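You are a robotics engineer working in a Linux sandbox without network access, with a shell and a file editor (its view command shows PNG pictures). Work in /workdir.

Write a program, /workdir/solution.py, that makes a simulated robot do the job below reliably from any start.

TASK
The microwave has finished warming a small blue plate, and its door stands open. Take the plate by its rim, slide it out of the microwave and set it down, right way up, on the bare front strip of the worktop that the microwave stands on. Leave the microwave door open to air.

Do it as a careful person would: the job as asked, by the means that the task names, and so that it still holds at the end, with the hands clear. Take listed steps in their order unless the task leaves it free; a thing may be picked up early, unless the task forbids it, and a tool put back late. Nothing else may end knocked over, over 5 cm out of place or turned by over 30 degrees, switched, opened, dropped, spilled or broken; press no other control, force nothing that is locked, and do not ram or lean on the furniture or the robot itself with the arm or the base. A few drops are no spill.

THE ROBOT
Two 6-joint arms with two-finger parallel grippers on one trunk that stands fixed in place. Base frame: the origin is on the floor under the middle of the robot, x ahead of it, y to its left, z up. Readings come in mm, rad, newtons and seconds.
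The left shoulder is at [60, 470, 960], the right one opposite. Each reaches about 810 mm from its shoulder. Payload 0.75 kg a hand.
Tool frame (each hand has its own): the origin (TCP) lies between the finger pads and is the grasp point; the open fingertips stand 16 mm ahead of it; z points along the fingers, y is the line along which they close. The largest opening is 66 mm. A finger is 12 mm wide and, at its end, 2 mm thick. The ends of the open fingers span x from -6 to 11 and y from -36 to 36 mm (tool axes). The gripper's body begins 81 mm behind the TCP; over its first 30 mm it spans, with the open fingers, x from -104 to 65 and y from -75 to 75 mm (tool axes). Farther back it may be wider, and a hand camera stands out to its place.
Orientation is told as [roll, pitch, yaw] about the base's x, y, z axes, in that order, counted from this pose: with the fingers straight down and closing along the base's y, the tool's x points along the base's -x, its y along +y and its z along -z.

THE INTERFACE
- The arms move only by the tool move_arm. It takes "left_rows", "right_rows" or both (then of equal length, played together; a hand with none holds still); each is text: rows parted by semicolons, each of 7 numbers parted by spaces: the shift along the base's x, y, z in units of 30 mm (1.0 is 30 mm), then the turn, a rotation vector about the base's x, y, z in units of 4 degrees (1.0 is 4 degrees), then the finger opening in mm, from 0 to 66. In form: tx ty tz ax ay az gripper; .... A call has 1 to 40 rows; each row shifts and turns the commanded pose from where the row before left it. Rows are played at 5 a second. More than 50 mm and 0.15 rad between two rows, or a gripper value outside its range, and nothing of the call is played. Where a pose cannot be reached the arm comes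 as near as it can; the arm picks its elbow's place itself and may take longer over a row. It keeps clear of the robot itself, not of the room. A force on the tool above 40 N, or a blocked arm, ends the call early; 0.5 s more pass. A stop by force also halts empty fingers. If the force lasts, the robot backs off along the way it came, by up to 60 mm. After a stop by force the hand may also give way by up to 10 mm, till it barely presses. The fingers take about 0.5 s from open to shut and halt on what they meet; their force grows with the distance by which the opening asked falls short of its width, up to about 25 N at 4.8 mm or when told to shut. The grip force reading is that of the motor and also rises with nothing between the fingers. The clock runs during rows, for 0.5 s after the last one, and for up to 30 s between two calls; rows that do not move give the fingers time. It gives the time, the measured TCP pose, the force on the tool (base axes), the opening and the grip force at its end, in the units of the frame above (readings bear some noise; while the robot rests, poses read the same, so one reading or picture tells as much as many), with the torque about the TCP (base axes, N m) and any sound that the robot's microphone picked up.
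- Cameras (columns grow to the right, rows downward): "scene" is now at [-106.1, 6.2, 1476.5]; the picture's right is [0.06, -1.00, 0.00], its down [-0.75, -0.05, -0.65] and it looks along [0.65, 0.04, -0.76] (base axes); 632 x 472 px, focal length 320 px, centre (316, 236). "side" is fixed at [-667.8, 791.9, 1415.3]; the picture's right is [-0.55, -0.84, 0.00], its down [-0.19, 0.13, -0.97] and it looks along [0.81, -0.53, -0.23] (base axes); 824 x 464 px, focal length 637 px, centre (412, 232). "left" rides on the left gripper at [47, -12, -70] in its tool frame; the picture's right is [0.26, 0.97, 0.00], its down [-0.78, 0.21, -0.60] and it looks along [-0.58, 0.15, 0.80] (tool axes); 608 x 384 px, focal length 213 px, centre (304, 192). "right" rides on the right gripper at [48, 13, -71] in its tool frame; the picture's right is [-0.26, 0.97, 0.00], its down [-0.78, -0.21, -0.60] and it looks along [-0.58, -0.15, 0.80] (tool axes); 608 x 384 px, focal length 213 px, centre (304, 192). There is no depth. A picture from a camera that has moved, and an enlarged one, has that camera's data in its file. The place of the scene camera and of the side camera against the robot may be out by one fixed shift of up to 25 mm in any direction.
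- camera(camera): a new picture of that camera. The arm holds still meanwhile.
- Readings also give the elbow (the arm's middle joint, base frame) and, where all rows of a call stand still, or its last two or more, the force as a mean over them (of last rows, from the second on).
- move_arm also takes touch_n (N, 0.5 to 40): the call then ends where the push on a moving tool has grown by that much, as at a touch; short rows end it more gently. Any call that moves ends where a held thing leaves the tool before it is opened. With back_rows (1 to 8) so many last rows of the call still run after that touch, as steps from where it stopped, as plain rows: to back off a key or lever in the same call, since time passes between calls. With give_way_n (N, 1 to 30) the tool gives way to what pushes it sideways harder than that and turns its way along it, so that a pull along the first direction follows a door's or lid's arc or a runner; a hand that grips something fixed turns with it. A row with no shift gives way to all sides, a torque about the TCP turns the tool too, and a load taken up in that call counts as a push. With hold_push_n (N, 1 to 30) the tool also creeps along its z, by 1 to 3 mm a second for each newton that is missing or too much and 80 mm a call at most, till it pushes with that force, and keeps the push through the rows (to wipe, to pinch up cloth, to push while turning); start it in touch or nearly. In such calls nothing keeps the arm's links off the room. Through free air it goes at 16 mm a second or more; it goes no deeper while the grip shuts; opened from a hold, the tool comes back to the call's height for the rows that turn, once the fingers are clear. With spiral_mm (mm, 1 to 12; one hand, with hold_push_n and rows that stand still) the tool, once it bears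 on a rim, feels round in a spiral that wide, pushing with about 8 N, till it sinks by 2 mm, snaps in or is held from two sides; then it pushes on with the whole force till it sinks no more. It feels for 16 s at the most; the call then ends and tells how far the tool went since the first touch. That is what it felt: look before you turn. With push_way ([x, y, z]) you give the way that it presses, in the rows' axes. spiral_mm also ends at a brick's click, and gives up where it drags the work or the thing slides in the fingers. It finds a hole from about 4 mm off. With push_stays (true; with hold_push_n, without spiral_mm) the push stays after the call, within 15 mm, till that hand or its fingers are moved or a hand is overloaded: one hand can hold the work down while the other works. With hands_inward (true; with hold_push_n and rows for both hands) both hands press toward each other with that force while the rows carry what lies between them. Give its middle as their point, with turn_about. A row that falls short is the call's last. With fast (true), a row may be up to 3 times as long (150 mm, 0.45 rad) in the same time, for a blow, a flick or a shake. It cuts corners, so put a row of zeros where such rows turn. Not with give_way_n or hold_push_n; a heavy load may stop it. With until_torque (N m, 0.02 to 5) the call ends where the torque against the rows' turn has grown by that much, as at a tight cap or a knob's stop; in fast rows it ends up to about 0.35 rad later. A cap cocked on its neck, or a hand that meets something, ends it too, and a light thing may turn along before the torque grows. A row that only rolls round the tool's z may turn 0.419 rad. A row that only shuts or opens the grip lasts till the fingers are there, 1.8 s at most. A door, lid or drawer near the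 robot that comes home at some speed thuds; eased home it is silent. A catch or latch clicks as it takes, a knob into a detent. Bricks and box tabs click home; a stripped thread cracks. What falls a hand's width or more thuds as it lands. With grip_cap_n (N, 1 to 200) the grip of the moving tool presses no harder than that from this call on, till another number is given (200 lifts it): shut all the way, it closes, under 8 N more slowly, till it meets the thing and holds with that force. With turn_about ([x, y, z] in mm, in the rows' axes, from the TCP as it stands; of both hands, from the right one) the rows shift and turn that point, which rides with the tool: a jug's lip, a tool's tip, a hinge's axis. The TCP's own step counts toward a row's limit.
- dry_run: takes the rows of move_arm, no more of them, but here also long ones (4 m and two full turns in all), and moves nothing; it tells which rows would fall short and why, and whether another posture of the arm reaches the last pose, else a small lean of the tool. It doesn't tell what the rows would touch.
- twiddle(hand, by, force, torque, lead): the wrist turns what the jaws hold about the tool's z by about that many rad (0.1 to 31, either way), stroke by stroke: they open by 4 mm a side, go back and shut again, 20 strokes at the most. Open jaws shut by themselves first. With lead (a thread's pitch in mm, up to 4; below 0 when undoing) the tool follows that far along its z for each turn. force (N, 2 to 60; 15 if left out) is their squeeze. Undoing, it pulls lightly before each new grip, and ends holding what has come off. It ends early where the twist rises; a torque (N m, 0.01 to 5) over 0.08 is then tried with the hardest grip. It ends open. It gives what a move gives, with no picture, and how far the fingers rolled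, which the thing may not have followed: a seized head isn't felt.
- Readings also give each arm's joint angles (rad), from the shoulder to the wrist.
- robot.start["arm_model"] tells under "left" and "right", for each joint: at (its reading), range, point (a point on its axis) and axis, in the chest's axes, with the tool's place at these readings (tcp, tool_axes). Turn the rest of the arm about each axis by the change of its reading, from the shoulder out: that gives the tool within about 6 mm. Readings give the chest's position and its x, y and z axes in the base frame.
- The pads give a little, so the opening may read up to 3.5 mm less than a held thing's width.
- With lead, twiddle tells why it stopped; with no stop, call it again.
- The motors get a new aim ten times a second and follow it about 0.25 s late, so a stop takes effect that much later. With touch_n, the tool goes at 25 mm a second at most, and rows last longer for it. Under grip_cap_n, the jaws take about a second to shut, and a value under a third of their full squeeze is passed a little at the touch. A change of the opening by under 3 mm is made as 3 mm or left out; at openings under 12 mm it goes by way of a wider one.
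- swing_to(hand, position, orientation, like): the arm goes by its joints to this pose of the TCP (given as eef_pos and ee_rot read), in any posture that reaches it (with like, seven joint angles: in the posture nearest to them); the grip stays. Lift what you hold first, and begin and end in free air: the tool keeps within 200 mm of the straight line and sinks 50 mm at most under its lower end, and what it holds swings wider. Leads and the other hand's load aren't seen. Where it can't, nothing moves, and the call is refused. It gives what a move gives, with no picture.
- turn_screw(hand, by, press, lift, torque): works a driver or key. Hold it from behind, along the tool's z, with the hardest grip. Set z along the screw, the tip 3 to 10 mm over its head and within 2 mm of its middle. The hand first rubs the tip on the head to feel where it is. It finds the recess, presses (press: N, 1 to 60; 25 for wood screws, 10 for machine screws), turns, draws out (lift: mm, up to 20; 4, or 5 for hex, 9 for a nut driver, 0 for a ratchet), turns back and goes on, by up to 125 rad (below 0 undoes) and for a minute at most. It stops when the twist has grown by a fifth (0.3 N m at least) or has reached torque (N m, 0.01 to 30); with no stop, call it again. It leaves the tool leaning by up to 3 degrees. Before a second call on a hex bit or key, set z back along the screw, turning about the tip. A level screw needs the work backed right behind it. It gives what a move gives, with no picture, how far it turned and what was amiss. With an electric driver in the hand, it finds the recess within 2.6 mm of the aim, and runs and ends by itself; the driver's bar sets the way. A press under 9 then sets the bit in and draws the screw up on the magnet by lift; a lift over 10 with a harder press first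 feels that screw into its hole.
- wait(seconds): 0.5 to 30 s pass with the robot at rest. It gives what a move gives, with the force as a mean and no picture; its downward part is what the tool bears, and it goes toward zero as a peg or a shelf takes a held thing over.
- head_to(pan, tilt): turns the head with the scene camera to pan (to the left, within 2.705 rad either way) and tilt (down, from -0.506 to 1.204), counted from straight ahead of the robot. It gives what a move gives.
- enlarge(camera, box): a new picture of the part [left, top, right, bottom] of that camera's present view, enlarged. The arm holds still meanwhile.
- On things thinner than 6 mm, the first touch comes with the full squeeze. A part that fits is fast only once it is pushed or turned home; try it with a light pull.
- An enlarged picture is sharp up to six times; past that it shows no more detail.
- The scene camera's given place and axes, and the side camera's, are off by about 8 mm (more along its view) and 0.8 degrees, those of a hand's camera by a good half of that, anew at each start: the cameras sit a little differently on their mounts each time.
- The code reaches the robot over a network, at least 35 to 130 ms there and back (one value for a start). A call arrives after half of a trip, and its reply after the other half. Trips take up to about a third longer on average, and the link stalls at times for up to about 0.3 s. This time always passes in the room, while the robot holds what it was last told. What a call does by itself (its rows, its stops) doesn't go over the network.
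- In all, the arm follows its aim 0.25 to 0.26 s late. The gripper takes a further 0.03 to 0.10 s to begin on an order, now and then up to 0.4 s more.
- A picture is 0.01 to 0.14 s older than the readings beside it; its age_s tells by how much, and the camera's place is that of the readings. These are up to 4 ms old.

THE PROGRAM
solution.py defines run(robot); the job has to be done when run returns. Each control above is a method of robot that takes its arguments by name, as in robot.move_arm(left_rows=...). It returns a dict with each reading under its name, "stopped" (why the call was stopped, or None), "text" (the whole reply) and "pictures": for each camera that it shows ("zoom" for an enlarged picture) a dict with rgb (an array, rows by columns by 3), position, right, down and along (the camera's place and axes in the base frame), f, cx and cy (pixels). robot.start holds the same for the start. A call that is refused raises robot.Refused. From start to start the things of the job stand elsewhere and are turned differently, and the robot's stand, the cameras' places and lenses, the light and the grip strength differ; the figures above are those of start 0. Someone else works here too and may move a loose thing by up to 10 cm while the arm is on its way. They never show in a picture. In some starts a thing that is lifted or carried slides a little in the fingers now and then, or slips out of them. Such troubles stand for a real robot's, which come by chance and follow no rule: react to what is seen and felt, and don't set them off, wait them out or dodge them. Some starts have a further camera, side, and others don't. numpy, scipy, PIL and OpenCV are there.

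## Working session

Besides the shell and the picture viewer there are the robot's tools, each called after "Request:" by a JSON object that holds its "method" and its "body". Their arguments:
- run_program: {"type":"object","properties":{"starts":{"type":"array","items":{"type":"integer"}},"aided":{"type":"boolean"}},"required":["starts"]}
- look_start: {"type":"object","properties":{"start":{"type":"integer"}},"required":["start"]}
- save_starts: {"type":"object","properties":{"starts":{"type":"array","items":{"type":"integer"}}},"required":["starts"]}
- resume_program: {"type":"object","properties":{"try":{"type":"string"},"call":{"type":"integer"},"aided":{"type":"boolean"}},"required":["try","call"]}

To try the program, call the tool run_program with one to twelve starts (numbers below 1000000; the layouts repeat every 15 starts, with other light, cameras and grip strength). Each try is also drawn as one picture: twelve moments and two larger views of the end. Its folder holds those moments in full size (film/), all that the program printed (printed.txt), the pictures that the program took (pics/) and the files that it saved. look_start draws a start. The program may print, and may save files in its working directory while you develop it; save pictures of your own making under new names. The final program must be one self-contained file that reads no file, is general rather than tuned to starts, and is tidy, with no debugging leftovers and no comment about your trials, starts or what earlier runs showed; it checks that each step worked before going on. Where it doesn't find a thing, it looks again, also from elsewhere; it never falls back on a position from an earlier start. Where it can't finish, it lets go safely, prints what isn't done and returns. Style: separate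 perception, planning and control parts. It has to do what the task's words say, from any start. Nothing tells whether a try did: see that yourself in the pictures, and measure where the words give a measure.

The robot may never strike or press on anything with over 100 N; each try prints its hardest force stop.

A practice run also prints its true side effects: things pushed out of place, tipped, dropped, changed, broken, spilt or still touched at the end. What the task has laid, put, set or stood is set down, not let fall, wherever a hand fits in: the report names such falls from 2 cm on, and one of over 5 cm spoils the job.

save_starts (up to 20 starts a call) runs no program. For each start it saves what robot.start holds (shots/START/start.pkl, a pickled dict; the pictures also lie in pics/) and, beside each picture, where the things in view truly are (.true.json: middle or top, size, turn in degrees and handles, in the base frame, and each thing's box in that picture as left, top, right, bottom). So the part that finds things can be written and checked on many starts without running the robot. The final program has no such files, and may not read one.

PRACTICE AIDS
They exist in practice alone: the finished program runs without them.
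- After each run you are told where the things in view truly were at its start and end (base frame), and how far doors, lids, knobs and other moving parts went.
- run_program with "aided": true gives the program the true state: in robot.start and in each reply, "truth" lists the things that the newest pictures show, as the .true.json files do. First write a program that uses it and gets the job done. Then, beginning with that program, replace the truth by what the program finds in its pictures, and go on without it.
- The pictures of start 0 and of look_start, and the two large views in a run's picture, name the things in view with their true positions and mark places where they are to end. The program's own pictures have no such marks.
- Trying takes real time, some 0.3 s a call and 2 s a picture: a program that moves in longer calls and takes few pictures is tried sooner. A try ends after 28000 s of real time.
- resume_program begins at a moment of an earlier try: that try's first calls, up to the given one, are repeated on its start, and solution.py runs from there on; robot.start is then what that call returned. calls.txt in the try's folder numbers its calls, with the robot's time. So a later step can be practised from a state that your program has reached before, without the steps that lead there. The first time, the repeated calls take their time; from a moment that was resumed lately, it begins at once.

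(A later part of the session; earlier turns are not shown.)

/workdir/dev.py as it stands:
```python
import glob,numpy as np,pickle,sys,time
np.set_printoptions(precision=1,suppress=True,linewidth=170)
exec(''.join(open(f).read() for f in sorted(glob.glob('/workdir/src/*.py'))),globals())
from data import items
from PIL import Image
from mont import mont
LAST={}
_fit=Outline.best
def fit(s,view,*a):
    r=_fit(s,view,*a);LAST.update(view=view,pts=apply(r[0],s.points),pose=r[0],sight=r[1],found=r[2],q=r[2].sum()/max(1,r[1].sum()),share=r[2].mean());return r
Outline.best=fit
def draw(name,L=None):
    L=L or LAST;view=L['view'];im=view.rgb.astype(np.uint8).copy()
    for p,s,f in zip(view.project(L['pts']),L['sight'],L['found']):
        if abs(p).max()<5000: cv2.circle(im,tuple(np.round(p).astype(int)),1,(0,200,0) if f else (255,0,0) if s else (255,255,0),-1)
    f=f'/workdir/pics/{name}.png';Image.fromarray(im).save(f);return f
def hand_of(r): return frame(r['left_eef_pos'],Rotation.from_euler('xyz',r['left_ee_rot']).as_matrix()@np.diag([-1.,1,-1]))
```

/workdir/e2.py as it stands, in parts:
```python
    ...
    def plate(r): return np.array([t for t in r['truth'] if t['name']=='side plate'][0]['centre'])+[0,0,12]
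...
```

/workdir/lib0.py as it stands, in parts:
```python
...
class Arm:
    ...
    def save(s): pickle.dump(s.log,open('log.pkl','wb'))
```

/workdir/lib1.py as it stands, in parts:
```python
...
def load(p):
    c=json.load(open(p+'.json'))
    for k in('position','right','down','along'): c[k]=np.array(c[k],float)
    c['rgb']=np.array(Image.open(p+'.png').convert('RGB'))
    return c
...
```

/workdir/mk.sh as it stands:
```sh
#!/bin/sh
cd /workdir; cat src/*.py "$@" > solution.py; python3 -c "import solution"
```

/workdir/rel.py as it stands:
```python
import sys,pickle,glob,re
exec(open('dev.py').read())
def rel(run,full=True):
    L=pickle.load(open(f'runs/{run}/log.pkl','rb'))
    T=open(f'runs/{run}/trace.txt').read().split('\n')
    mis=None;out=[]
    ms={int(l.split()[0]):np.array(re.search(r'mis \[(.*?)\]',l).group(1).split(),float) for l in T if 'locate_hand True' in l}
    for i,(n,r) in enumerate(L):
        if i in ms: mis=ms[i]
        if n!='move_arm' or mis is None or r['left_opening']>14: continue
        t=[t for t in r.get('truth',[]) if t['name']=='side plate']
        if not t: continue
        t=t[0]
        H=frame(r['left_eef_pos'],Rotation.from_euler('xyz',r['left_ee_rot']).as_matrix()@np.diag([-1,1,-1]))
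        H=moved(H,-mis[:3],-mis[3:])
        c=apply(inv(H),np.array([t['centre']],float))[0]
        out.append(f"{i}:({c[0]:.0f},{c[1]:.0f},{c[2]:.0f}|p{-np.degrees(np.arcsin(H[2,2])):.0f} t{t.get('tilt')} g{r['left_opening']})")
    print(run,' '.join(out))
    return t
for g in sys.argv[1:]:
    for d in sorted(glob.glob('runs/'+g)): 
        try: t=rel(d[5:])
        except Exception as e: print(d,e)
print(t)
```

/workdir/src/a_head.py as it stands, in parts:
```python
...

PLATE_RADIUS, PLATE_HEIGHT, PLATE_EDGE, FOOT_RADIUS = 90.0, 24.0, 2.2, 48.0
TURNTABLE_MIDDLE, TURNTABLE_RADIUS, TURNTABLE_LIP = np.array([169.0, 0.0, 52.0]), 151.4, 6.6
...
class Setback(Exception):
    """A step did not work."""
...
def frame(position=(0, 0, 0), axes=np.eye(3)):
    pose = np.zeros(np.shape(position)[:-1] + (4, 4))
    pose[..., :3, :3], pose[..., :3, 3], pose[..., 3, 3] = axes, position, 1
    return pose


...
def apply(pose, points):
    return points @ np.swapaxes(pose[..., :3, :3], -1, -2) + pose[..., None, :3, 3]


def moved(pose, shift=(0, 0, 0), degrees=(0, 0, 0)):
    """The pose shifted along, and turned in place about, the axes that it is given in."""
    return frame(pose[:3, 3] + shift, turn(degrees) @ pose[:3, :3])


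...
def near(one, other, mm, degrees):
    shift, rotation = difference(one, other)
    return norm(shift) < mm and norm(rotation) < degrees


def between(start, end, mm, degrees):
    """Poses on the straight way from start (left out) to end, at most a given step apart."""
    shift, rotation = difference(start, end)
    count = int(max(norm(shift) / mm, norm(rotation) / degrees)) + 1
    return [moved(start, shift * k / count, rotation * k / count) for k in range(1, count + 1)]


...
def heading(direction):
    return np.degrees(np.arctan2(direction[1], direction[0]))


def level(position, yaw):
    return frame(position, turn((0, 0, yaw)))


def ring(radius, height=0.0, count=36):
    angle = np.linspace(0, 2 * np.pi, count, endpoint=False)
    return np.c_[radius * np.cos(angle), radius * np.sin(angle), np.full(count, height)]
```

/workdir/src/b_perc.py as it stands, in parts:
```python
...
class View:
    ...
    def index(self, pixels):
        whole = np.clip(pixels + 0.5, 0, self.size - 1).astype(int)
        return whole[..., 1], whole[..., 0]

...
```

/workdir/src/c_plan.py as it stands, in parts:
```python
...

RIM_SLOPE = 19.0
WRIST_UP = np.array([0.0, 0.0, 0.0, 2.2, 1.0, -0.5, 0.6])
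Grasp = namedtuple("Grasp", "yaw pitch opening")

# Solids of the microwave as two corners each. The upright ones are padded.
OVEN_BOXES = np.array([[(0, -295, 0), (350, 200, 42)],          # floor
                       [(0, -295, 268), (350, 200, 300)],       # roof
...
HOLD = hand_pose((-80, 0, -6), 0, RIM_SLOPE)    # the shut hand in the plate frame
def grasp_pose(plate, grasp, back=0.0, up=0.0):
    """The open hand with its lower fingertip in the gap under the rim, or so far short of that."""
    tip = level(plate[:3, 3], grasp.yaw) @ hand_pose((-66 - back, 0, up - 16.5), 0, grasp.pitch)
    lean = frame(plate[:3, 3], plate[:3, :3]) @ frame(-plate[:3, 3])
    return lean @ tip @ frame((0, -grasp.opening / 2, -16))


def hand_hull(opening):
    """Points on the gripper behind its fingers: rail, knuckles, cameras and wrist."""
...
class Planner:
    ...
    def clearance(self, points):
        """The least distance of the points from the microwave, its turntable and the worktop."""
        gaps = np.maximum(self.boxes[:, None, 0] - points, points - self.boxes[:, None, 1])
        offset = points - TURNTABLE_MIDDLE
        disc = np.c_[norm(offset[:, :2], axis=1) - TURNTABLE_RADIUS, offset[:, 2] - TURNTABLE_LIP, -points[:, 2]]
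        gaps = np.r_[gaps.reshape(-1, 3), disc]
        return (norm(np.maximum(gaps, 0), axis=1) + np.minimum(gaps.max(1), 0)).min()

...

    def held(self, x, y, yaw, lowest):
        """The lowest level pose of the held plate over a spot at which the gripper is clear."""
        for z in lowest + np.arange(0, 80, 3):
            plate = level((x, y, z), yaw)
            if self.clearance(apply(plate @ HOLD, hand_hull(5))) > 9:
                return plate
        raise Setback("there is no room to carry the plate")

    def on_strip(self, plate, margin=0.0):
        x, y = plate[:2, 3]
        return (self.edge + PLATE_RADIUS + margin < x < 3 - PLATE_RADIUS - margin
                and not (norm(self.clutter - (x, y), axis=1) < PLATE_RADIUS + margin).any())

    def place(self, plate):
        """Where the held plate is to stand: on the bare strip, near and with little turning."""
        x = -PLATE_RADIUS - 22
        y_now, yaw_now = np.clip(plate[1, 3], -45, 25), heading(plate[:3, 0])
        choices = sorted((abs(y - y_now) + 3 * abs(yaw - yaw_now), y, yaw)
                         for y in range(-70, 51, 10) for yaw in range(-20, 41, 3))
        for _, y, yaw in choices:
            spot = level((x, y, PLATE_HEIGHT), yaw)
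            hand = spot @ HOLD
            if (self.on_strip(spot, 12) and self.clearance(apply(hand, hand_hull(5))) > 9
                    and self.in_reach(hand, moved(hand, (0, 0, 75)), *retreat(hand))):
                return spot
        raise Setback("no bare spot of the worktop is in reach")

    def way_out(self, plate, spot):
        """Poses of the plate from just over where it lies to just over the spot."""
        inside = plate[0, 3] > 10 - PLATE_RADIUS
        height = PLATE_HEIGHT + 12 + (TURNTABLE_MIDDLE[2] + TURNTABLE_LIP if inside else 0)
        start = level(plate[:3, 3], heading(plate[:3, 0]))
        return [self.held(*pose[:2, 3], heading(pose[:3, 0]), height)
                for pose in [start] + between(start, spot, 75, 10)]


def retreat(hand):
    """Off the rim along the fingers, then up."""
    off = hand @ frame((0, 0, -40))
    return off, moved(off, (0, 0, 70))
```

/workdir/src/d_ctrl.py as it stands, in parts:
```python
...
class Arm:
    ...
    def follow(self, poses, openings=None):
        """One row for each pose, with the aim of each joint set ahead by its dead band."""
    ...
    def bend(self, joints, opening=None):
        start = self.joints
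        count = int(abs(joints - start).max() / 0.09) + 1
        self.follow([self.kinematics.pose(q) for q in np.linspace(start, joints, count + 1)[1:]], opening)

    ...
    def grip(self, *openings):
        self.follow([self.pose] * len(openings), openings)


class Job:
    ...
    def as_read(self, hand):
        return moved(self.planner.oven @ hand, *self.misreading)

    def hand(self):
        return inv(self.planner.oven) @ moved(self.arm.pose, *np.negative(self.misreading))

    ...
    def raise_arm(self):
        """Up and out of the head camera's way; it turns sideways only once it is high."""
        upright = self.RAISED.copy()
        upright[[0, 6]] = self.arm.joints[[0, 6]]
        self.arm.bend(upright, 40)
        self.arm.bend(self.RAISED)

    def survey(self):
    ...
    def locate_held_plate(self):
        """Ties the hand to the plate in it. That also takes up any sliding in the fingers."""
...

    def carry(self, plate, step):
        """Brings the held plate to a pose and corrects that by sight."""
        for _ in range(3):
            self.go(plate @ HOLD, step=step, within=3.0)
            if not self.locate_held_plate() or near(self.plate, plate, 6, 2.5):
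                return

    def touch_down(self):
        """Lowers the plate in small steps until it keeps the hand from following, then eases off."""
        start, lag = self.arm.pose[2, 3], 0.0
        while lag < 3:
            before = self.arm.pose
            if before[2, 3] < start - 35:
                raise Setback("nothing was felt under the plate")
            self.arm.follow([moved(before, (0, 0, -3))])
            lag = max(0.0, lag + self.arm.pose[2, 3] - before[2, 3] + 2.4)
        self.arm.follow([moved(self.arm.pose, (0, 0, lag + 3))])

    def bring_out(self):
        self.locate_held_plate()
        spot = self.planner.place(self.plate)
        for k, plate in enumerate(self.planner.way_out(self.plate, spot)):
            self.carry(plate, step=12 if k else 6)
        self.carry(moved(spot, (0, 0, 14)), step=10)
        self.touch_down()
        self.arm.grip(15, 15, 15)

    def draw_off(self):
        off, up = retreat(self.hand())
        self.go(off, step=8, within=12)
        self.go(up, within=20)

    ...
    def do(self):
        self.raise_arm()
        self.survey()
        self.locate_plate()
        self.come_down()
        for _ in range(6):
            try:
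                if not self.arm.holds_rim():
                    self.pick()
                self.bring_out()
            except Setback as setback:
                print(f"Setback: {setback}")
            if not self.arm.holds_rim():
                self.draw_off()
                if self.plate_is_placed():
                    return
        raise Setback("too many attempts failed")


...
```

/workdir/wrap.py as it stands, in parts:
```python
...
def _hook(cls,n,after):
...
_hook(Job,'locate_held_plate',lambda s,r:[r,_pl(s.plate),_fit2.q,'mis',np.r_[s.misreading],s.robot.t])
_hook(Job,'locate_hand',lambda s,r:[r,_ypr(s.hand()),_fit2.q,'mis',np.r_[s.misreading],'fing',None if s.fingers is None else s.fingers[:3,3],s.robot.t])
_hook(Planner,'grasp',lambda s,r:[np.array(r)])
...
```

```bash
cd /workdir && python3 - <<'E'
def sub(p,*pairs):
    s=open(p).read()
    for a,b in pairs:
        if isinstance(a,tuple):
            i=s.index(a[0]);j=s.index(a[1],i) if a[1] else len(s);s=s[:i]+b+s[j:]
        else:
            assert a in s,a; s=s.replace(a,b)
    open(p,'w').write(s)
import inspect
open('ed.py','w').write('''def sub(p,*pairs):
    s=open(p).read()
    for a,b in pairs:
        if isinstance(a,tuple):
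            i=s.index(a[0]);j=s.index(a[1],i) if a[1] else len(s);s=s[:i]+b+s[j:]
        else:
            assert a in s,a; s=s.replace(a,b)
    open(p,'w').write(s)
''')
sub('src/a_head.py',("= 90.0, 24.0, 2.2, 48.0","= 90.7, 24.0, 2.2, 48.0"))
sub('src/c_plan.py',("-66 - back","-62 - back"),("x = -PLATE_RADIUS - 22","x = -PLATE_RADIUS - 21"),
(("    def held(self","    def on_strip"),'''    def held(self, plate):
        """The lowest pose straight over or under this one in which plate and gripper are clear."""
        underside = apply(plate, PLATE_UNDERSIDE)
        over_turntable = norm((underside - TURNTABLE_MIDDLE)[:, :2], axis=1) < TURNTABLE_RADIUS + 8
        ground = np.select([over_turntable, underside[:, 0] > -8], [TURNTABLE_MIDDLE[2] + TURNTABLE_LIP, SILL])
        for gap in range(13, 90, 3):
            raised = moved(plate, (0, 0, (ground - underside[:, 2]).max() + gap))
            if self.clearance(apply(raised @ HOLD, hand_hull(5))) > 9:
                return raised
        raise Setback("there is no room to carry the plate")

'''),
(("    def way_out(self",None),'''    def way_out(self, plate, spot):
        """Poses of the plate, low over the sill, from just over where it lies to over the spot."""
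        start = level(plate[:3, 3], heading(plate[:3, 0]))
        way = [self.held(pose) for pose in [start] + between(start, spot, 15, 3)]
        for before, pose in zip(way, way[1:]):
            pose[2, 3] = max(pose[2, 3], before[2, 3] - 12)
        return way


def on_turntable(plate):
    return norm(plate[:2, 3] - TURNTABLE_MIDDLE[:2]) < TURNTABLE_RADIUS - FOOT_RADIUS - 15


def retreat(hand):
    """Off the rim along the fingers, then up."""
    off = hand @ frame((0, 0, -45))
    return off, moved(off, (0, 0, 25))


'''),
("# Solids of the microwave",'''PLATE_UNDERSIDE = np.concatenate([ring(FOOT_RADIUS, -PLATE_HEIGHT), ring(56, -19), ring(65, -11),
                                  ring(78, -7), ring(PLATE_RADIUS, -PLATE_EDGE)])

# Solids of the microwave'''),("(350, 200, 42)],          # floor","(350, 200, SILL)],        # floor"),
("RIM_SLOPE = 19.0\n","RIM_SLOPE = 19.0\nSILL = 42.0\n"))
sub('src/d_ctrl.py',
("        self.arm.bend(upright, 40)\n        self.arm.bend(self.RAISED)\n","        self.arm.bend(upright)\n        self.arm.bend(self.RAISED, 40)\n"),
("        upright = self.RAISED.copy()\n","        self.arm.follow(between(self.arm.pose, moved(self.arm.pose, (0, 0, 45)), 12, 3))\n        upright = self.RAISED.copy()\n"),
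(("    def carry(self","    def touch_down"),'''    def carry(self, way):
        """Takes the held plate along its poses, and corrects the last one by sight."""
        for _ in range(3):
            hands = [self.as_read(plate @ HOLD) for plate in way]
            self.arm.follow(between(self.arm.pose, hands[0], 8, 2) + hands[1:])
            if not self.locate_held_plate() or near(self.plate, way[-1], 6, 2.5):
                return
            way = way[-1:]

'''),
(("    def bring_out(self","    def draw_off"),'''    def bring_out(self):
        self.plate = self.hand() @ inv(HOLD)
        spot = self.planner.place(self.plate)
        way = self.planner.way_out(self.plate, spot)
        inside = max(1, sum(map(on_turntable, way)))
        self.carry(way[:1])
        if inside > 1:
            self.carry(way[1:inside])
        self.carry(way[inside:] + between(way[-1], moved(spot, (0, 0, 11)), 12, 3))
        self.touch_down()
        self.arm.grip(15, 15, 15)

'''),("for _ in range(6):","for _ in range(2):"))
sub('wrap.py',("_hook(Job,'locate_hand'","_hook(Job,'locate_held_plate',lambda s,r:[s.robot.camera(camera='left').update(fingers=s.fingers,held=1) or ''])\n_hook(Job,'locate_hand'"))
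E
./mk.sh wrap.py
```

```text
(no output)
```

Request:
{"method": "run_program", "body": {"starts": [6,8,9,11,13], "aided": true}}

```text
start 6: the program ran to its end; ended at 57 s after 53 calls; force stops 0; side effects: none; picture: runs/016_start6/film.png
truly, at the start (base frame, mm): side plate middle [768.0, 373.0, 964.0], turned -61.0 degrees; left worktop top [530.0, -600.0, 900.0], turned -90.0 degrees; microwave door middle [398.0, 601.0, 1051.0], turned to 100.0 degrees (shut 0.0, open 100.0); soda maker head middle [499.0, -204.0, 1221.0], slid to 0.6 (shut 0.0, open 78.0); soda bottle middle [490.0, -204.0, 1010.0], turned -90.0 degrees; soda maker middle [540.0, -204.0, 1085.0], turned -90.0 degrees; soda maker gas button middle [602.0, -204.0, 1273.0], slid to -0.0 (shut 0.0, open 3.0); sponge middle [500.0, 700.0, 916.0]; slice of bread middle [509.0, 1.0, 921.0]; bread board middle [510.0, 1.0, 907.0], turned -90.0 degrees; milk jug middle [520.0, -470.0, 950.0], turned -90.0 degrees; microwave time dial middle [573.0, 151.0, 1057.0], turned to 0.0 degrees (shut 0.0, open 330.0)
truly, at the end (base frame, mm): side plate middle [514.0, 383.0, 912.0], turned -60.0 degrees; soda maker head middle [499.0, -204.0, 1221.0], slid to 0.6 (shut 0.0, open 78.0); microwave door middle [398.0, 601.0, 1051.0], turned to 100.0 degrees (shut 0.0, open 100.0); soda bottle middle [490.0, -204.0, 1010.0], turned -90.0 degrees; microwave stop button middle [582.0, 173.0, 949.0], slid to -0.0 (shut 0.0, open 2.0); soda maker middle [540.0, -204.0, 1085.0], turned -90.0 degrees; microwave time dial middle [573.0, 151.0, 1057.0], turned to 0.0 degrees (shut 0.0, open 330.0); microwave start button middle [582.0, 129.0, 949.0], slid to -0.0 (shut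 0.0, open 2.0); soda maker gas button middle [602.0, -204.0, 1273.0], slid to -0.0 (shut 0.0, open 3.0); china cupboard drawer middle [610.0, 267.0, 761.0], slid to 0.0 (shut 0.0, open 414.0); sponge middle [500.0, 700.0, 916.0]; slice of bread middle [509.0, 1.0, 921.0]; bread board middle [510.0, 1.0, 907.0], turned -90.0 degrees; microwave turntable middle [779.0, 387.0, 948.0], turned to 0.1 degrees (shut 0.0, open 90.0); milk jug middle [520.0, -470.0, 950.0], turned -90.0 degrees
truly, parts that move: microwave door turns from 0 (shut) to 100 (open) degrees: 100 at the start, 100 to 100 on the way, 100 at the end; soda maker head slides from 0 (shut) to 78 (open) mm: 0.6 at the start, 0.6 to 0.6 on the way, 0.6 at the end; soda maker gas button slides from 0 (shut) to 3 (open) mm: -0 at the start, -0 to -0 on the way, -0 at the end; microwave time dial turns from 0 (shut) to 330 (open) degrees: 0 at the start, 0 to 0 on the way, 0 at the end; microwave stop button slides from 0 (shut) to 2 (open) mm: -0 at the start, -0 to -0 on the way, -0 at the end; microwave start button slides from 0 (shut) to 2 (open) mm: -0 at the start, -0 to -0 on the way, -0 at the end; microwave turntable turns from 0 (shut) to 90 (open) degrees: 0 at the start, 0 to 0.1 on the way, 0.1 at the end; china cupboard drawer slides from 0 (shut) to 414 (open) mm: 0 at the start, 0 to 0 on the way, 0 at the end

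start 8: the program ran to its end; ended at 62 s after 60 calls; force stops 0; side effects: none; picture: runs/016_start8/film.png
truly, at the start (base frame, mm): side plate middle [769.0, 502.0, 964.0], turned -82.0 degrees; left worktop top [530.0, -500.0, 900.0], turned -90.0 degrees; soda maker head middle [527.0, -140.0, 1221.0], slid to 0.5 (shut 0.0, open 78.0); soda bottle middle [518.0, -140.0, 1010.0], turned -90.0 degrees; microwave time dial middle [573.0, 251.0, 1057.0], turned to 0.0 degrees (shut 0.0, open 330.0); slice of bread middle [537.0, 65.0, 921.0]; bread board middle [538.0, 65.0, 907.0], turned -90.0 degrees; soda maker middle [568.0, -140.0, 1085.0], turned -90.0 degrees; microwave start button middle [582.0, 229.0, 949.0], slid to -0.0 (shut 0.0, open 2.0); microwave stop button middle [582.0, 273.0, 949.0], slid to -0.0 (shut 0.0, open 2.0); milk jug middle [520.0, -370.0, 950.0], turned -90.0 degrees; soda maker gas button middle [630.0, -140.0, 1273.0], slid to -0.0 (shut 0.0, open 3.0)
truly, at the end (base frame, mm): side plate middle [507.0, 507.0, 912.0], turned -87.0 degrees; left worktop top [530.0, -500.0, 900.0], turned -90.0 degrees; microwave door middle [398.0, 701.0, 1051.0], turned to 100.0 degrees (shut 0.0, open 100.0); soda maker head middle [527.0, -140.0, 1221.0], slid to 0.5 (shut 0.0, open 78.0); soda bottle middle [518.0, -140.0, 1010.0], turned -90.0 degrees; microwave stop button middle [582.0, 273.0, 949.0], slid to -0.0 (shut 0.0, open 2.0); microwave time dial middle [573.0, 251.0, 1057.0], turned to 0.0 degrees (shut 0.0, open 330.0); microwave start button middle [582.0, 229.0, 949.0], slid to -0.0 (shut 0.0, open 2.0); china cupboard drawer middle [610.0, 367.0, 761.0], slid to 0.0 (shut 0.0, open 414.0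); sponge middle [500.0, 800.0, 916.0]; soda maker middle [568.0, -140.0, 1085.0], turned -90.0 degrees; milk jug middle [520.0, -370.0, 950.0], turned -90.0 degrees; slice of bread middle [537.0, 65.0, 921.0]; soda maker gas button middle [630.0, -140.0, 1273.0], slid to -0.0 (shut 0.0, open 3.0); bread board middle [538.0, 65.0, 907.0], turned -90.0 degrees; microwave turntable middle [779.0, 487.0, 948.0], turned to 0.0 degrees (shut 0.0, open 90.0)
truly, parts that move: soda maker head slides from 0 (shut) to 78 (open) mm: 0.5 at the start, 0.5 to 0.5 on the way, 0.5 at the end; microwave time dial turns from 0 (shut) to 330 (open) degrees: 0 at the start, 0 to 0 on the way, 0 at the end; microwave start button slides from 0 (shut) to 2 (open) mm: -0 at the start, -0 to -0 on the way, -0 at the end; microwave stop button slides from 0 (shut) to 2 (open) mm: -0 at the start, -0 to -0 on the way, -0 at the end; soda maker gas button slides from 0 (shut) to 3 (open) mm: -0 at the start, -0 to -0 on the way, -0 at the end; microwave door turns from 0 (shut) to 100 (open) degrees: 100 at the start, 100 to 100 on the way, 100 at the end; microwave turntable turns from 0 (shut) to 90 (open) degrees: -0 at the start, -0 to -0 on the way, 0 at the end; china cupboard drawer slides from 0 (shut) to 414 (open) mm: 0 at the start, 0 to 0 on the way, 0 at the end

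start 9: the program ran to its end; ended at 53 s after 50 calls; force stops 0; side effects: none; picture: runs/016_start9/film.png
truly, at the start (base frame, mm): side plate middle [760.0, 509.0, 964.0], turned 6.0 degrees; left worktop top [530.0, -500.0, 900.0], turned -90.0 degrees; microwave door middle [398.0, 702.0, 1051.0], turned to 100.0 degrees (shut 0.0, open 100.0); soda maker head middle [499.0, -202.0, 1221.0], slid to 0.6 (shut 0.0, open 78.0); soda bottle middle [490.0, -202.0, 1010.0], turned -90.0 degrees; sponge middle [500.0, 800.0, 916.0]; soda maker middle [540.0, -202.0, 1085.0], turned -90.0 degrees; slice of bread middle [509.0, 3.0, 921.0]; soda maker gas button middle [602.0, -202.0, 1273.0], slid to -0.0 (shut 0.0, open 3.0); bread board middle [510.0, 3.0, 907.0], turned -90.0 degrees; milk jug middle [520.0, -370.0, 950.0], turned -90.0 degrees; microwave time dial middle [573.0, 252.0, 1057.0], turned to 0.0 degrees (shut 0.0, open 330.0)
truly, at the end (base frame, mm): side plate middle [504.0, 508.0, 912.0], turned 14.0 degrees; left worktop top [530.0, -500.0, 900.0], turned -90.0 degrees; microwave door middle [398.0, 702.0, 1051.0], turned to 100.0 degrees (shut 0.0, open 100.0); microwave stop button middle [582.0, 274.0, 949.0], slid to -0.0 (shut 0.0, open 2.0); soda maker head middle [499.0, -202.0, 1221.0], slid to 0.6 (shut 0.0, open 78.0); microwave time dial middle [573.0, 252.0, 1057.0], turned to 0.0 degrees (shut 0.0, open 330.0); soda bottle middle [490.0, -202.0, 1010.0], turned -90.0 degrees; microwave start button middle [582.0, 230.0, 949.0], slid to -0.0 (shut 0.0, open 2.0); china cupboard drawer middle [610.0, 367.0, 761.0], slid to 0.0 (shut 0.0, open 414.0); soda maker middle [540.0, -202.0, 1085.0],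 turned -90.0 degrees; sponge middle [500.0, 800.0, 916.0]; slice of bread middle [509.0, 3.0, 921.0]; soda maker gas button middle [602.0, -202.0, 1273.0], slid to -0.0 (shut 0.0, open 3.0); bread board middle [510.0, 3.0, 907.0], turned -90.0 degrees; microwave turntable middle [779.0, 488.0, 948.0], turned to -0.1 degrees (shut 0.0, open 90.0); milk jug middle [520.0, -370.0, 950.0], turned -90.0 degrees
truly, parts that move: microwave door turns from 0 (shut) to 100 (open) degrees: 100 at the start, 100 to 100 on the way, 100 at the end; soda maker head slides from 0 (shut) to 78 (open) mm: 0.6 at the start, 0.6 to 0.6 on the way, 0.6 at the end; soda maker gas button slides from 0 (shut) to 3 (open) mm: -0 at the start, -0 to -0 on the way, -0 at the end; microwave time dial turns from 0 (shut) to 330 (open) degrees: 0 at the start, 0 to 0 on the way, 0 at the end; microwave stop button slides from 0 (shut) to 2 (open) mm: -0 at the start, -0 to -0 on the way, -0 at the end; microwave start button slides from 0 (shut) to 2 (open) mm: -0 at the start, -0 to -0 on the way, -0 at the end; microwave turntable turns from 0 (shut) to 90 (open) degrees: 0 at the start, -0.1 to 0 on the way, -0.1 at the end; china cupboard drawer slides from 0 (shut) to 414 (open) mm: 0 at the start, 0 to 0 on the way, 0 at the end

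start 11: the program ran to its end; ended at 2 s after 1 calls; force stops 1, the hardest at 40 N; side effects: none; picture: runs/016_start11/film.png
truly, at the start (base frame, mm): side plate middle [675.0, 394.0, 964.0], turned -27.0 degrees; left worktop top [430.0, -600.0, 900.0], turned -90.0 degrees; soda maker head middle [399.0, -314.0, 1221.0], slid to 0.6 (shut 0.0, open 78.0); microwave time dial middle [473.0, 151.0, 1057.0], turned to 0.0 degrees (shut 0.0, open 330.0); soda bottle middle [390.0, -314.0, 1010.0], turned -90.0 degrees; soda maker middle [440.0, -314.0, 1085.0], turned -90.0 degrees; soda maker gas button middle [502.0, -314.0, 1273.0], slid to -0.0 (shut 0.0, open 3.0); microwave start button middle [482.0, 129.0, 949.0], slid to -0.0 (shut 0.0, open 2.0); slice of bread middle [409.0, -109.0, 921.0]; microwave stop button middle [482.0, 173.0, 949.0], slid to -0.0 (shut 0.0, open 2.0); bread board middle [410.0, -109.0, 907.0], turned -90.0 degrees; toaster browning dial middle [571.0, -144.0, 938.0], turned to 100.0 degrees (shut 0.0, open 250.0); milk jug middle [420.0, -470.0, 950.0], turned -90.0 degrees; toaster cancel button middle [575.0, -84.0, 938.0], slid to -0.0 (shut 0.0, open 2.0); toaster lever middle [681.0, -114.0, 1026.0], slid to -0.0 (shut 0.0, open 76.0)
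truly, at the end (base frame, mm): side plate middle [675.0, 394.0, 964.0], turned -27.0 degrees; left worktop top [430.0, -600.0, 900.0], turned -90.0 degrees; soda maker head middle [399.0, -314.0, 1221.0], slid to 0.6 (shut 0.0, open 78.0); microwave time dial middle [473.0, 151.0, 1057.0], turned to 0.0 degrees (shut 0.0, open 330.0); soda bottle middle [390.0, -314.0, 1010.0], turned -90.0 degrees; soda maker middle [440.0, -314.0, 1085.0], turned -90.0 degrees; soda maker gas button middle [502.0, -314.0, 1273.0], slid to -0.0 (shut 0.0, open 3.0); slice of bread middle [409.0, -109.0, 921.0]; microwave start button middle [482.0, 129.0, 949.0], slid to -0.0 (shut 0.0, open 2.0); bread board middle [410.0, -109.0, 907.0], turned -90.0 degrees; microwave stop button middle [482.0, 173.0, 949.0], slid to -0.0 (shut 0.0, open 2.0); toaster browning dial middle [571.0, -144.0, 938.0], turned to 100.0 degrees (shut 0.0, open 250.0); milk jug middle [420.0, -470.0, 950.0], turned -90.0 degrees; toaster cancel button middle [575.0, -84.0, 938.0], slid to -0.0 (shut 0.0, open 2.0); toaster lever middle [681.0, -114.0, 1026.0], slid to -0.0 (shut 0.0, open 76.0)
truly, parts that move: soda maker head slides from 0 (shut) to 78 (open) mm: 0.6 at the start, 0.6 to 0.6 on the way, 0.6 at the end; microwave time dial turns from 0 (shut) to 330 (open) degrees: 0 at the start, 0 to 0 on the way, 0 at the end; soda maker gas button slides from 0 (shut) to 3 (open) mm: -0 at the start, -0 to -0 on the way, -0 at the end; microwave start button slides from 0 (shut) to 2 (open) mm: -0 at the start, -0 to -0 on the way, -0 at the end; microwave stop button slides from 0 (shut) to 2 (open) mm: -0 at the start, -0 to -0 on the way, -0 at the end; toaster browning dial turns from 0 (shut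) to 250 (open) degrees: 100 at the start, 100 to 100 on the way, 100 at the end; toaster cancel button slides from 0 (shut) to 2 (open) mm: -0 at the start, -0 to -0 on the way, -0 at the end; toaster lever slides from 0 (shut) to 76 (open) mm: -0 at the start, -0 to -0 on the way, -0 at the end
"solution.py", line 497, in accept
    raise Setback(f"the arm was stopped: {reading['stopped']}")
<run_path>.Setback: the arm was stopped: stopped in row 4 (left hand): the force on the tool passed its limit at 40 N (the readings are from after the stop); the commanded pose is now the measured one

start 13: the program ran to its end; ended at 1 s after 1 calls; force stops 1, the hardest at 40 N; side effects: microwave door is still touched; picture: runs/016_start13/film.png
truly, at the start (base frame, mm): side plate middle [729.0, 416.0, 964.0], turned -175.0 degrees; left worktop top [480.0, -600.0, 900.0], turned -90.0 degrees; microwave door middle [347.0, 601.0, 1051.0], turned to 99.7 degrees (shut 0.0, open 100.0); soda maker head middle [449.0, -280.0, 1221.0], slid to 0.5 (shut 0.0, open 78.0); soda bottle middle [440.0, -280.0, 1010.0], turned -90.0 degrees; soda maker middle [490.0, -280.0, 1085.0], turned -90.0 degrees; slice of bread middle [459.0, -75.0, 921.0]; bread board middle [460.0, -75.0, 907.0], turned -90.0 degrees; soda maker gas button middle [552.0, -280.0, 1273.0], slid to -0.0 (shut 0.0, open 3.0); sponge middle [450.0, 700.0, 916.0]; milk jug middle [470.0, -470.0, 950.0], turned -90.0 degrees; toaster browning dial middle [622.0, -110.0, 938.0], turned to 100.0 degrees (shut 0.0, open 250.0); toaster cancel button middle [625.0, -50.0, 938.0], slid to -0.0 (shut 0.0, open 2.0); microwave time dial middle [523.0, 152.0, 1057.0], turned to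 0.0 degrees (shut 0.0, open 330.0); microwave start button middle [532.0, 130.0, 949.0], slid to -0.0 (shut 0.0, open 2.0)
truly, at the end (base frame, mm): side plate middle [729.0, 416.0, 964.0], turned -175.0 degrees; left worktop top [480.0, -600.0, 900.0], turned -90.0 degrees; microwave door middle [347.0, 599.0, 1051.0], turned to 99.3 degrees (shut 0.0, open 100.0); soda maker head middle [449.0, -280.0, 1221.0], slid to 0.5 (shut 0.0, open 78.0); soda bottle middle [440.0, -280.0, 1010.0], turned -90.0 degrees; soda maker middle [490.0, -280.0, 1085.0], turned -90.0 degrees; slice of bread middle [459.0, -75.0, 921.0]; bread board middle [460.0, -75.0, 907.0], turned -90.0 degrees; soda maker gas button middle [552.0, -280.0, 1273.0], slid to -0.0 (shut 0.0, open 3.0); sponge middle [450.0, 700.0, 916.0]; milk jug middle [470.0, -470.0, 950.0], turned -90.0 degrees; toaster browning dial middle [622.0, -110.0, 938.0], turned to 100.0 degrees (shut 0.0, open 250.0); toaster cancel button middle [625.0, -50.0, 938.0], slid to -0.0 (shut 0.0, open 2.0); microwave time dial middle [523.0, 152.0, 1057.0], turned to 0.0 degrees (shut 0.0, open 330.0); microwave start button middle [532.0, 130.0, 949.0], slid to -0.0 (shut 0.0, open 2.0)
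truly, parts that move: microwave door turns from 0 (shut) to 100 (open) degrees: 99.7 at the start, 99.3 to 99.7 on the way, 99.3 at the end; soda maker head slides from 0 (shut) to 78 (open) mm: 0.5 at the start, 0.5 to 0.5 on the way, 0.5 at the end; soda maker gas button slides from 0 (shut) to 3 (open) mm: -0 at the start, -0 to -0 on the way, -0 at the end; toaster browning dial turns from 0 (shut) to 250 (open) degrees: 100 at the start, 100 to 100 on the way, 100 at the end; toaster cancel button slides from 0 (shut) to 2 (open) mm: -0 at the start, -0 to -0 on the way, -0 at the end; microwave time dial turns from 0 (shut) to 330 (open) degrees: 0 at the start, 0 to 0 on the way, 0 at the end; microwave start button slides from 0 (shut) to 2 (open) mm: -0 at the start, -0 to -0 on the way, -0 at the end
"solution.py", line 497, in accept
    raise Setback(f"the arm was stopped: {reading['stopped']}")
<run_path>.Setback: the arm was stopped: stopped in row 3 (left hand): the force on the tool passed its limit at 40 N (the readings are from after the stop); the commanded pose is now the measured one
```

```bash
cd /workdir && python3 rel.py '016_*' | sed 's/:([-0-9]*,/(/g' | cut -c1-620; ls runs/016_start8/pics | grep left.png | tr '\n' ' '
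```

```text
016_start11 
runs/016_start11 cannot access local variable 't' where it is not associated with a value
016_start13 
runs/016_start13 cannot access local variable 't' where it is not associated with a value
016_start6 25(-21,39|p27 t2 g5.8) 26(-20,38|p20 t7 g5.8) 29(-22,38|p27 t2 g5.8) 32(-5,60|p27 t11 g3.7) 35(-5,59|p17 t1 g3.7) 38(-5,64|p14 t2 g3.6) 41(-6,64|p13 t2 g3.6) 44(-5,64|p13 t2 g3.6) 47(-6,63|p13 t3 g3.6) 48(-7,63|p13 t4 g3.6) 49(-6,64|p14 t2 g3.6)
016_start8 24(-24,66|p28 t6 g4.8) 25(-25,65|p20 t1 g4.8) 28(-24,66|p21 t1 g4.8) 31(-25,66|p21 t0 g4.8) 34(-20,83|p20 t4 g3.6) 37(-20,83|p17 t1 g3.6) 40(-12,91|p16 t4 g3.9) 43(-11,90|p11 t1 g4.2) 46(-4,90|p10 t5 g4.5) 49(-6,91|p10 t3 g4.5) 50(-8,91|p10 t2 g4.2) 51(-10,91|p10 t0 g4.2) 52(-11,91|p10 t1 g3.9) 53(-17,90|p10 t5 g3.6) 54(-20,89|p10 t7 g3.6) 55(-22,89|p10 t8 g3.6) 56(-18,91|p10 t5 g3.6)
016_start9 25(-27,68|p28 t5 g5.3) 26(-27,68|p20 t3 g5.3) 29(-27,69|p22 t1 g5.3) 32(-26,67|p23 t0 g5.3) 35(-24,65|p21 t2 g5.3) 38(-25,65|p22 t1 g5.3) 41(-24,65|p23 t0 g5.3) 42(-24,65|p23 t0 g5.3) 43(-24,65|p23 t0 g5.3) 44(-24,65|p23 t1 g5.3) 45(-26,64|p22 t3 g5.0) 46(-27,64|p22 t3 g5.0)
{'name': 'side plate', 'centre': [503.0, 508.0, 917.0], 'size': [180.0, 180.0, 24.0], 'yaw': 14.0, 'tilt': 3, 'foot_top_z': [900.0, 935.0]}
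000_left.png 014_left.png 019_left.png 023_left.png 027_left.png 032_left.png 035_left.png 038_left.png 042_left.png 045_left.png 049_left.png 052_left.png 055_left.png 
```

```bash
cd /workdir && sed -n 2p runs/016_start11/trace.txt | cut -c1-120; sed -n 2p runs/016_start13/trace.txt | cut -c1-120;  grep -E '^(2[5-9]|3[0-9]|4[0-9]) ' runs/016_start6/trace.txt | cut -c1-200; echo; grep -E '^(3[1-9]|4[0-9]|5[0-9]) ' runs/016_start8/trace.txt | cut -c1-200
python3 - <<'E'
from PIL import Image
import pickle
for s in ('016_start11','016_start13'):
    L=pickle.load(open(f'/workdir/runs/{s}/log.pkl','rb'));print(L[1][1]['text'][:700])
a=Image.open('/workdir/shots/13/pics/000_side.png').crop((30,150,330,400)).resize((900,750),Image.LANCZOS)
b=Image.open('/workdir/shots/13/pics/000_left.png').crop((300,70,500,320)).resize((600,750),Image.LANCZOS)
m=Image.new('RGB',(1500,750));m.paste(a,(0,0));m.paste(b,(900,0));m.save('/workdir/pics/m.png')
E
```

```text
1 move 4 [ 288.    56.9 1144.2  -58.7   88.1   -1. ] F [-2  0 -1] g 66.0 0 q [-0.0, 2.13] stopped in row 4 (left hand): 
1 move 4 [ 379.9  544.9 1199.    -7.8   64.6  -23.1] F [ 6  3 15] g 65.1 0 q [0.2, 1.57] stopped in row 3 (left hand): t
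25 move 7 [ 94.2 -22.8  81.    6.9  26.6   0.1] F [-13   2   2] g 5.8 33 q [1.8, -0.31]   TRUE [168. -13.  85.] 2
26 move 4 [ 96.5 -24.3  88.2   6.4  19.8  -0.1] F [22 -3 -8] g 5.8 33 q [1.28, -0.34]   TRUE [169. -15.  97.] 7
29 move 4 [ 93.3 -23.   91.8   7.5  19.   -0.5] F [-8  2 -9] g 5.8 33 q [2.0, -0.36]   TRUE [174. -12. 102.] 2
32 move 8 [ 11.6 -20.7 103.6   6.9  18.    0.7] F [19 -4 -5] g 3.7 33 q [1.66, -0.35]   TRUE [102. -11.  85.] 11
35 move 6 [  4.8 -22.5  91.2   6.6  19.5   0. ] F [4 0 5] g 3.7 33 q [0.86, -0.5]   TRUE [108.  -4.  77.] 1
38 move 16 [-193.8  -18.    37.9    7.4   18.5   -0.3] F [ 4 -1  7] g 3.6 33 q [0.81, -1.01]   TRUE [-86.  -3.  27.] 2
41 move 2 [-188.1  -19.6   33.7    6.7   17.9    0.5] F [8 0 9] g 3.6 33 q [0.79, -1.05]   TRUE [-87.  -4.  26.] 2
44 move 2 [-191.1  -19.4   30.2    7.1   18.5    0. ] F [  9  -6 -11] g 3.6 33 q [0.84, -1.05]   TRUE [-95.  -4.  25.] 2
47 move 1 [-180.2  -14.7   18.2    7.2   17.    -0.3] F [-3  3 16] g 3.6 33 q [0.84, -1.07]   TRUE [-96.  -4.  26.] 3
48 move 1 [-179.3  -14.9   17.6    7.    16.7    0.1] F [-4 -2 13] g 3.6 33 q [0.83, -1.08]   TRUE [-95.  -5.  27.] 4
49 move 1 [-181.1  -14.7   18.9    7.2   17.7   -0.2] F [  0  -1 -13] g 3.6 33 q [0.85, -1.05]   TRUE [-96.  -5.  26.] 2

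31 move 1 [99.8  0.6 94.8 16.2 19.1 -0.2] F [ 2 -2 -9] g 4.8 27 q [1.41, -0.27]   TRUE [175.  22. 100.] 0
34 move 7 [13.6 -0.8 98.2 15.9 18.6  0.5] F [20  1 -6] g 3.6 27 q [0.92, -0.34]   TRUE [103.  21.  94.] 4
37 move 3 [12.4 -1.6 95.1 15.9 19.   0.2] F [ 3 -1  4] g 3.6 27 q [0.72, -0.44]   TRUE [103.  24.  93.] 1
40 move 17 [-191.1   -0.5   38.5   16.2   18.1   -0.2] F [4 2 8] g 3.9 27 q [0.44, -0.89]   TRUE [-99.  23.  29.] 4
43 move 3 [-187.7   -2.1   29.2   16.2   19.1   -0.3] F [4 0 7] g 4.2 27 q [0.39, -1.1]   TRUE [-97.  23.  25.] 1
46 move 2 [-187.3   -2.5   30.9   15.5   18.7    0.3] F [ 11   0 -18] g 4.5 27 q [0.4, -1.11]   TRUE [-106.   19.   28.] 5
49 move 1 [-188.1   -3.1   27.6   15.8   23.7   -0.1] F [5 1 8] g 4.5 27 q [0.41, -1.13]   TRUE [-105.   19.   27.] 3
50 move 1 [-188.3   -3.4   23.8   15.8   23.7   -0.1] F [ 4 -2  9] g 4.2 27 q [0.41, -1.15]   TRUE [-105.   18.   25.] 2
51 move 1 [-188.5   -3.2   20.4   15.8   23.7   -0.1] F [5 0 8] g 4.2 27 q [0.4, -1.17]   TRUE [-105.   18.   24.] 0
52 move 1 [-188.6   -3.2   19.6   15.9   23.4   -0.3] F [-1  2 10] g 3.9 27 q [0.41, -1.18]   TRUE [-105.   18.   24.] 1
53 move 1 [-188.7   -3.2   16.9   16.    23.4   -0.5] F [-1  1 10] g 3.6 27 q [0.41, -1.2]   TRUE [-105.   18.   28.] 5
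54 move 1 [-188.4   -3.4   15.5   15.9   23.2   -0.5] F [-5 -2 12] g 3.6 27 q [0.4, -1.22]   TRUE [-105.   18.   30.] 7
55 move 1 [-188.4   -3.3   14.5   15.9   23.1   -0.5] F [-12   1  14] g 3.6 27 q [0.4, -1.22]   TRUE [-105.   18.   31.] 8
56 move 1 [-188.5   -3.3   16.6   15.9   23.2   -0.1] F [  6   2 -19] g 3.6 27 q [0.4, -1.21]   TRUE [-104.   19.   29.] 5
57 move 3 [-187.5   -4.1   19.9   15.3   22.8    0.1] F [  6  -3 -14] g 14.6 0 q [0.39, -1.2]   TRUE [-103.   19.   24.] 0
58 move 6 [-226.8  -13.5   39.7   15.4   22.4    0.3] F [ 12   1 -15] g 14.6 0 q [0.52, -1.16]   TRUE [-103.   19.   24.] 0
59 move 2 [-228.8  -15.1   62.2   15.7   23.    -0.2] F [  0   2 -16] g 14.6 0 q [0.61, -0.98]   TRUE [-103.   19.   24.] 0
clock: 1.7
left_eef_pos: [288.0, 56.9, 1144.2]
left_ee_rot: [-0.028, -0.017, 0.0]
left_ft_force: [-1.5, 0.0, -1.3]
left_wrist_torque: [-0.81, -0.48, 0.04]
left_opening: 66.0
left_finger_force: 0.0
left_joint angles: [1.066, 0.593, 0.0, 0.38, -0.002, 2.135, 1.065]
left_elbow: [165.1, 280.1, 1174.9]
left hand out of reach, approached as far as the arm can: row 3 (row 3: joint 5 at its end (1 is at the shoulder); short by 26.0 mm and 0.017 rad)
right_eef_pos: [301.9, -185.4, 1154.2]
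right_ee_rot: [-0.01, 0.007, 0.002]
right_ft_force: [-0.4, 0.6, 0.6]
right_wrist_torque: [-0.22, 0.04, -0.02]
right_opening: 66.0
right_finger_force: 0.0
right_joint angles: [0.867, 0.117, 0.0, 1.103, 0.0, 1.934, 0.
clock: 1.1
left_eef_pos: [379.9, 544.9, 1199.0]
left_ee_rot: [0.192, -0.403, -0.597]
left_ft_force: [5.8, 2.9, 14.8]
left_wrist_torque: [-0.38, 0.66, -0.1]
left_opening: 65.1
left_finger_force: 0.0
left_joint angles: [-0.354, -0.284, 0.0, 1.463, 0.204, 1.566, -0.871]
left_elbow: [34.9, 460.9, 1264.9]
right_eef_pos: [289.4, -201.8, 1126.9]
right_ee_rot: [-0.009, 0.009, 0.003]
right_ft_force: [2.1, 3.9, 2.6]
right_wrist_torque: [-0.15, 0.03, -0.03]
right_opening: 66.0
right_finger_force: 0.1
right_joint angles: [0.862, 0.012, 0.0, 1.332, 0.003, 1.81, 0.857]
right_elbow: [101.0, -421.9, 1259.1]
left joints allow a turn about the tool's z of: [2.094, -3.84]
chest position: [-0.2, -0.0, 960.0]
ch
```

View /workdir/pics/m.png

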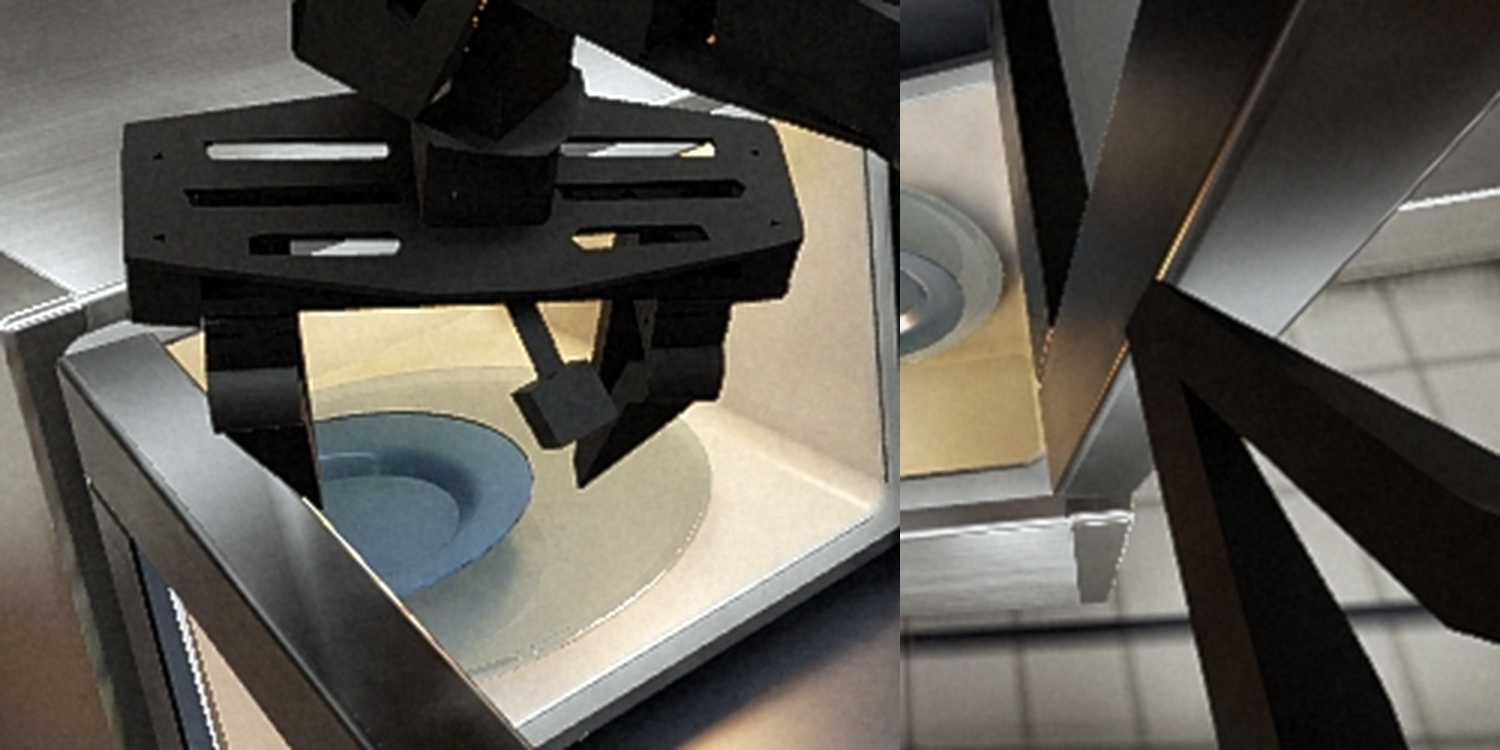

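Request:
{"method": "save_starts", "body": {"starts": [28,43,58,73,88,21,36,51,24,39,54,40,55,70,42,57]}}

```text
shots/28: start.pkl, pics/000_scene.true.json, pics/000_right.true.json, pics/000_left.true.json, pics/000_side.true.json
shots/43: start.pkl, pics/000_scene.true.json, pics/000_right.true.json, pics/000_left.true.json, pics/000_side.true.json
shots/58: start.pkl, pics/000_scene.true.json, pics/000_right.true.json, pics/000_left.true.json, pics/000_side.true.json
shots/73: start.pkl, pics/000_scene.true.json, pics/000_right.true.json, pics/000_left.true.json, pics/000_side.true.json
shots/88: start.pkl, pics/000_scene.true.json, pics/000_right.true.json, pics/000_left.true.json, pics/000_side.true.json
shots/21: start.pkl, pics/000_scene.true.json, pics/000_right.true.json, pics/000_left.true.json, pics/000_side.true.json
shots/36: start.pkl, pics/000_scene.true.json, pics/000_right.true.json, pics/000_left.true.json, pics/000_side.true.json
shots/51: start.pkl, pics/000_scene.true.json, pics/000_right.true.json, pics/000_left.true.json, pics/000_side.true.json
shots/24: start.pkl, pics/000_scene.true.json, pics/000_right.true.json, pics/000_left.true.json, pics/000_side.true.json
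shots/39: start.pkl, pics/000_scene.true.json, pics/000_right.true.json, pics/000_left.true.json, pics/000_side.true.json
shots/54: start.pkl, pics/000_scene.true.json, pics/000_right.true.json, pics/000_left.true.json, pics/000_side.true.json
shots/40: start.pkl, pics/000_scene.true.json, pics/000_right.true.json, pics/000_left.true.json, pics/000_side.true.json
shots/55: start.pkl, pics/000_scene.true.json, pics/000_right.true.json, pics/000_left.true.json, pics/000_side.true.json
shots/70: start.pkl, pics/000_scene.true.json, pics/000_right.true.json, pics/000_left.true.json, pics/000_side.true.json
shots/42: start.pkl, pics/000_scene.true.json, pics/000_right.true.json, pics/000_left.true.json, pics/000_side.true.json
shots/57: start.pkl, pics/000_scene.true.json, pics/000_right.true.json, pics/000_left.true.json, pics/000_side.true.json
```

```bash
cd /workdir && python3 - <<'E'
import pickle,numpy as np,glob
for s in [13,28, 43, 58, 73, 88, 6,21, 36, 51,9, 24, 39, 54, 40, 55, 70, 12,42, 57]:
    try: r=pickle.load(open(f'shots/{s}/start.pkl','rb'))
    except Exception as e: print(s,'none');continue
    print(s,s%15,r['left_eef_pos'],r['left_ee_rot'],r['left_ft_force'],r['left_opening'])
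print(r['arm_model']['left']['range'])
E
```

```text
13 13 [378.6, 545.0, 1198.1] [0.229, -0.412, -0.63] [0.8, -1.1, -3.1] 65.7
28 13 [283.6, 64.4, 1125.9] [0.012, 0.007, 0.0] [-0.3, 0.8, -0.6] 66.1
43 13 [285.7, 54.1, 1125.6] [0.012, 0.007, -0.002] [-1.5, 1.5, -1.2] 65.9
58 13 [280.4, 619.5, 1126.7] [0.004, -0.007, -0.007] [-0.8, -1.4, -0.3] 66.1
73 13 [281.0, 619.8, 1126.4] [0.002, -0.003, -0.007] [0.1, 0.3, -0.6] 66.0
88 13 [282.7, 68.3, 1125.5] [0.012, 0.007, -0.002] [-0.7, 1.4, -0.6] 66.0
6 6 [315.1, 538.3, 1135.6] [-0.012, -0.047, -0.293] [-2.9, -6.0, -1.2] 65.6
21 6 [396.4, 469.8, 1123.0] [0.0, 0.012, 0.003] [-0.1, -0.9, 0.8] 65.9
36 6 [282.3, 614.4, 1127.4] [0.002, 0.002, -0.005] [0.3, -0.2, 0.8] 66.0
51 6 [284.3, 60.5, 1125.5] [0.014, 0.007, -0.002] [0.7, -2.9, 2.4] 65.9
9 9 [366.1, 639.3, 1164.5] [0.049, -0.092, -0.255] [0.8, -2.3, 5.0] 65.7
24 9 [329.5, 695.2, 1201.8] [0.167, -0.195, -0.119] [-0.5, -0.6, 1.5] 66.1
39 9 [324.0, 718.3, 1129.4] [0.005, -0.002, 0.002] [0.8, -0.3, 1.2] 66.0
54 9 [358.4, 646.6, 1177.4] [0.033, -0.167, -0.249] [-0.1, -2.0, 4.1] 65.5
40 10 [377.9, 653.1, 1115.6] [-0.014, 0.03, 0.0] [0.8, 0.2, 0.6] 66.0
55 10 [286.1, 52.4, 1125.7] [0.014, 0.007, -0.002] [-1.7, 3.7, -2.3] 66.0
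70 10 [285.4, 53.1, 1125.6] [0.014, 0.007, -0.002] [-2.9, 2.5, -3.2] 66.1
12 12 [300.1, 468.9, 1157.4] [-0.002, 0.007, 0.0] [0.3, 0.5, -0.5] 66.1
42 12 [300.1, 468.8, 1157.6] [-0.002, 0.009, -0.007] [0.1, 0.7, -0.4] 65.9
57 12 [286.7, 48.6, 1125.8] [0.013, 0.008, -0.002] [-0.3, 0.0, -0.5] 66.0
[[-3.05433, 3.05433], [-1.81514, 1.22173], [0.0, 0.0], [0.03491, 3.10669], [-3.05433, 3.05433], [-1.8326, 2.19911], [-3.05433, 3.05433]]
```

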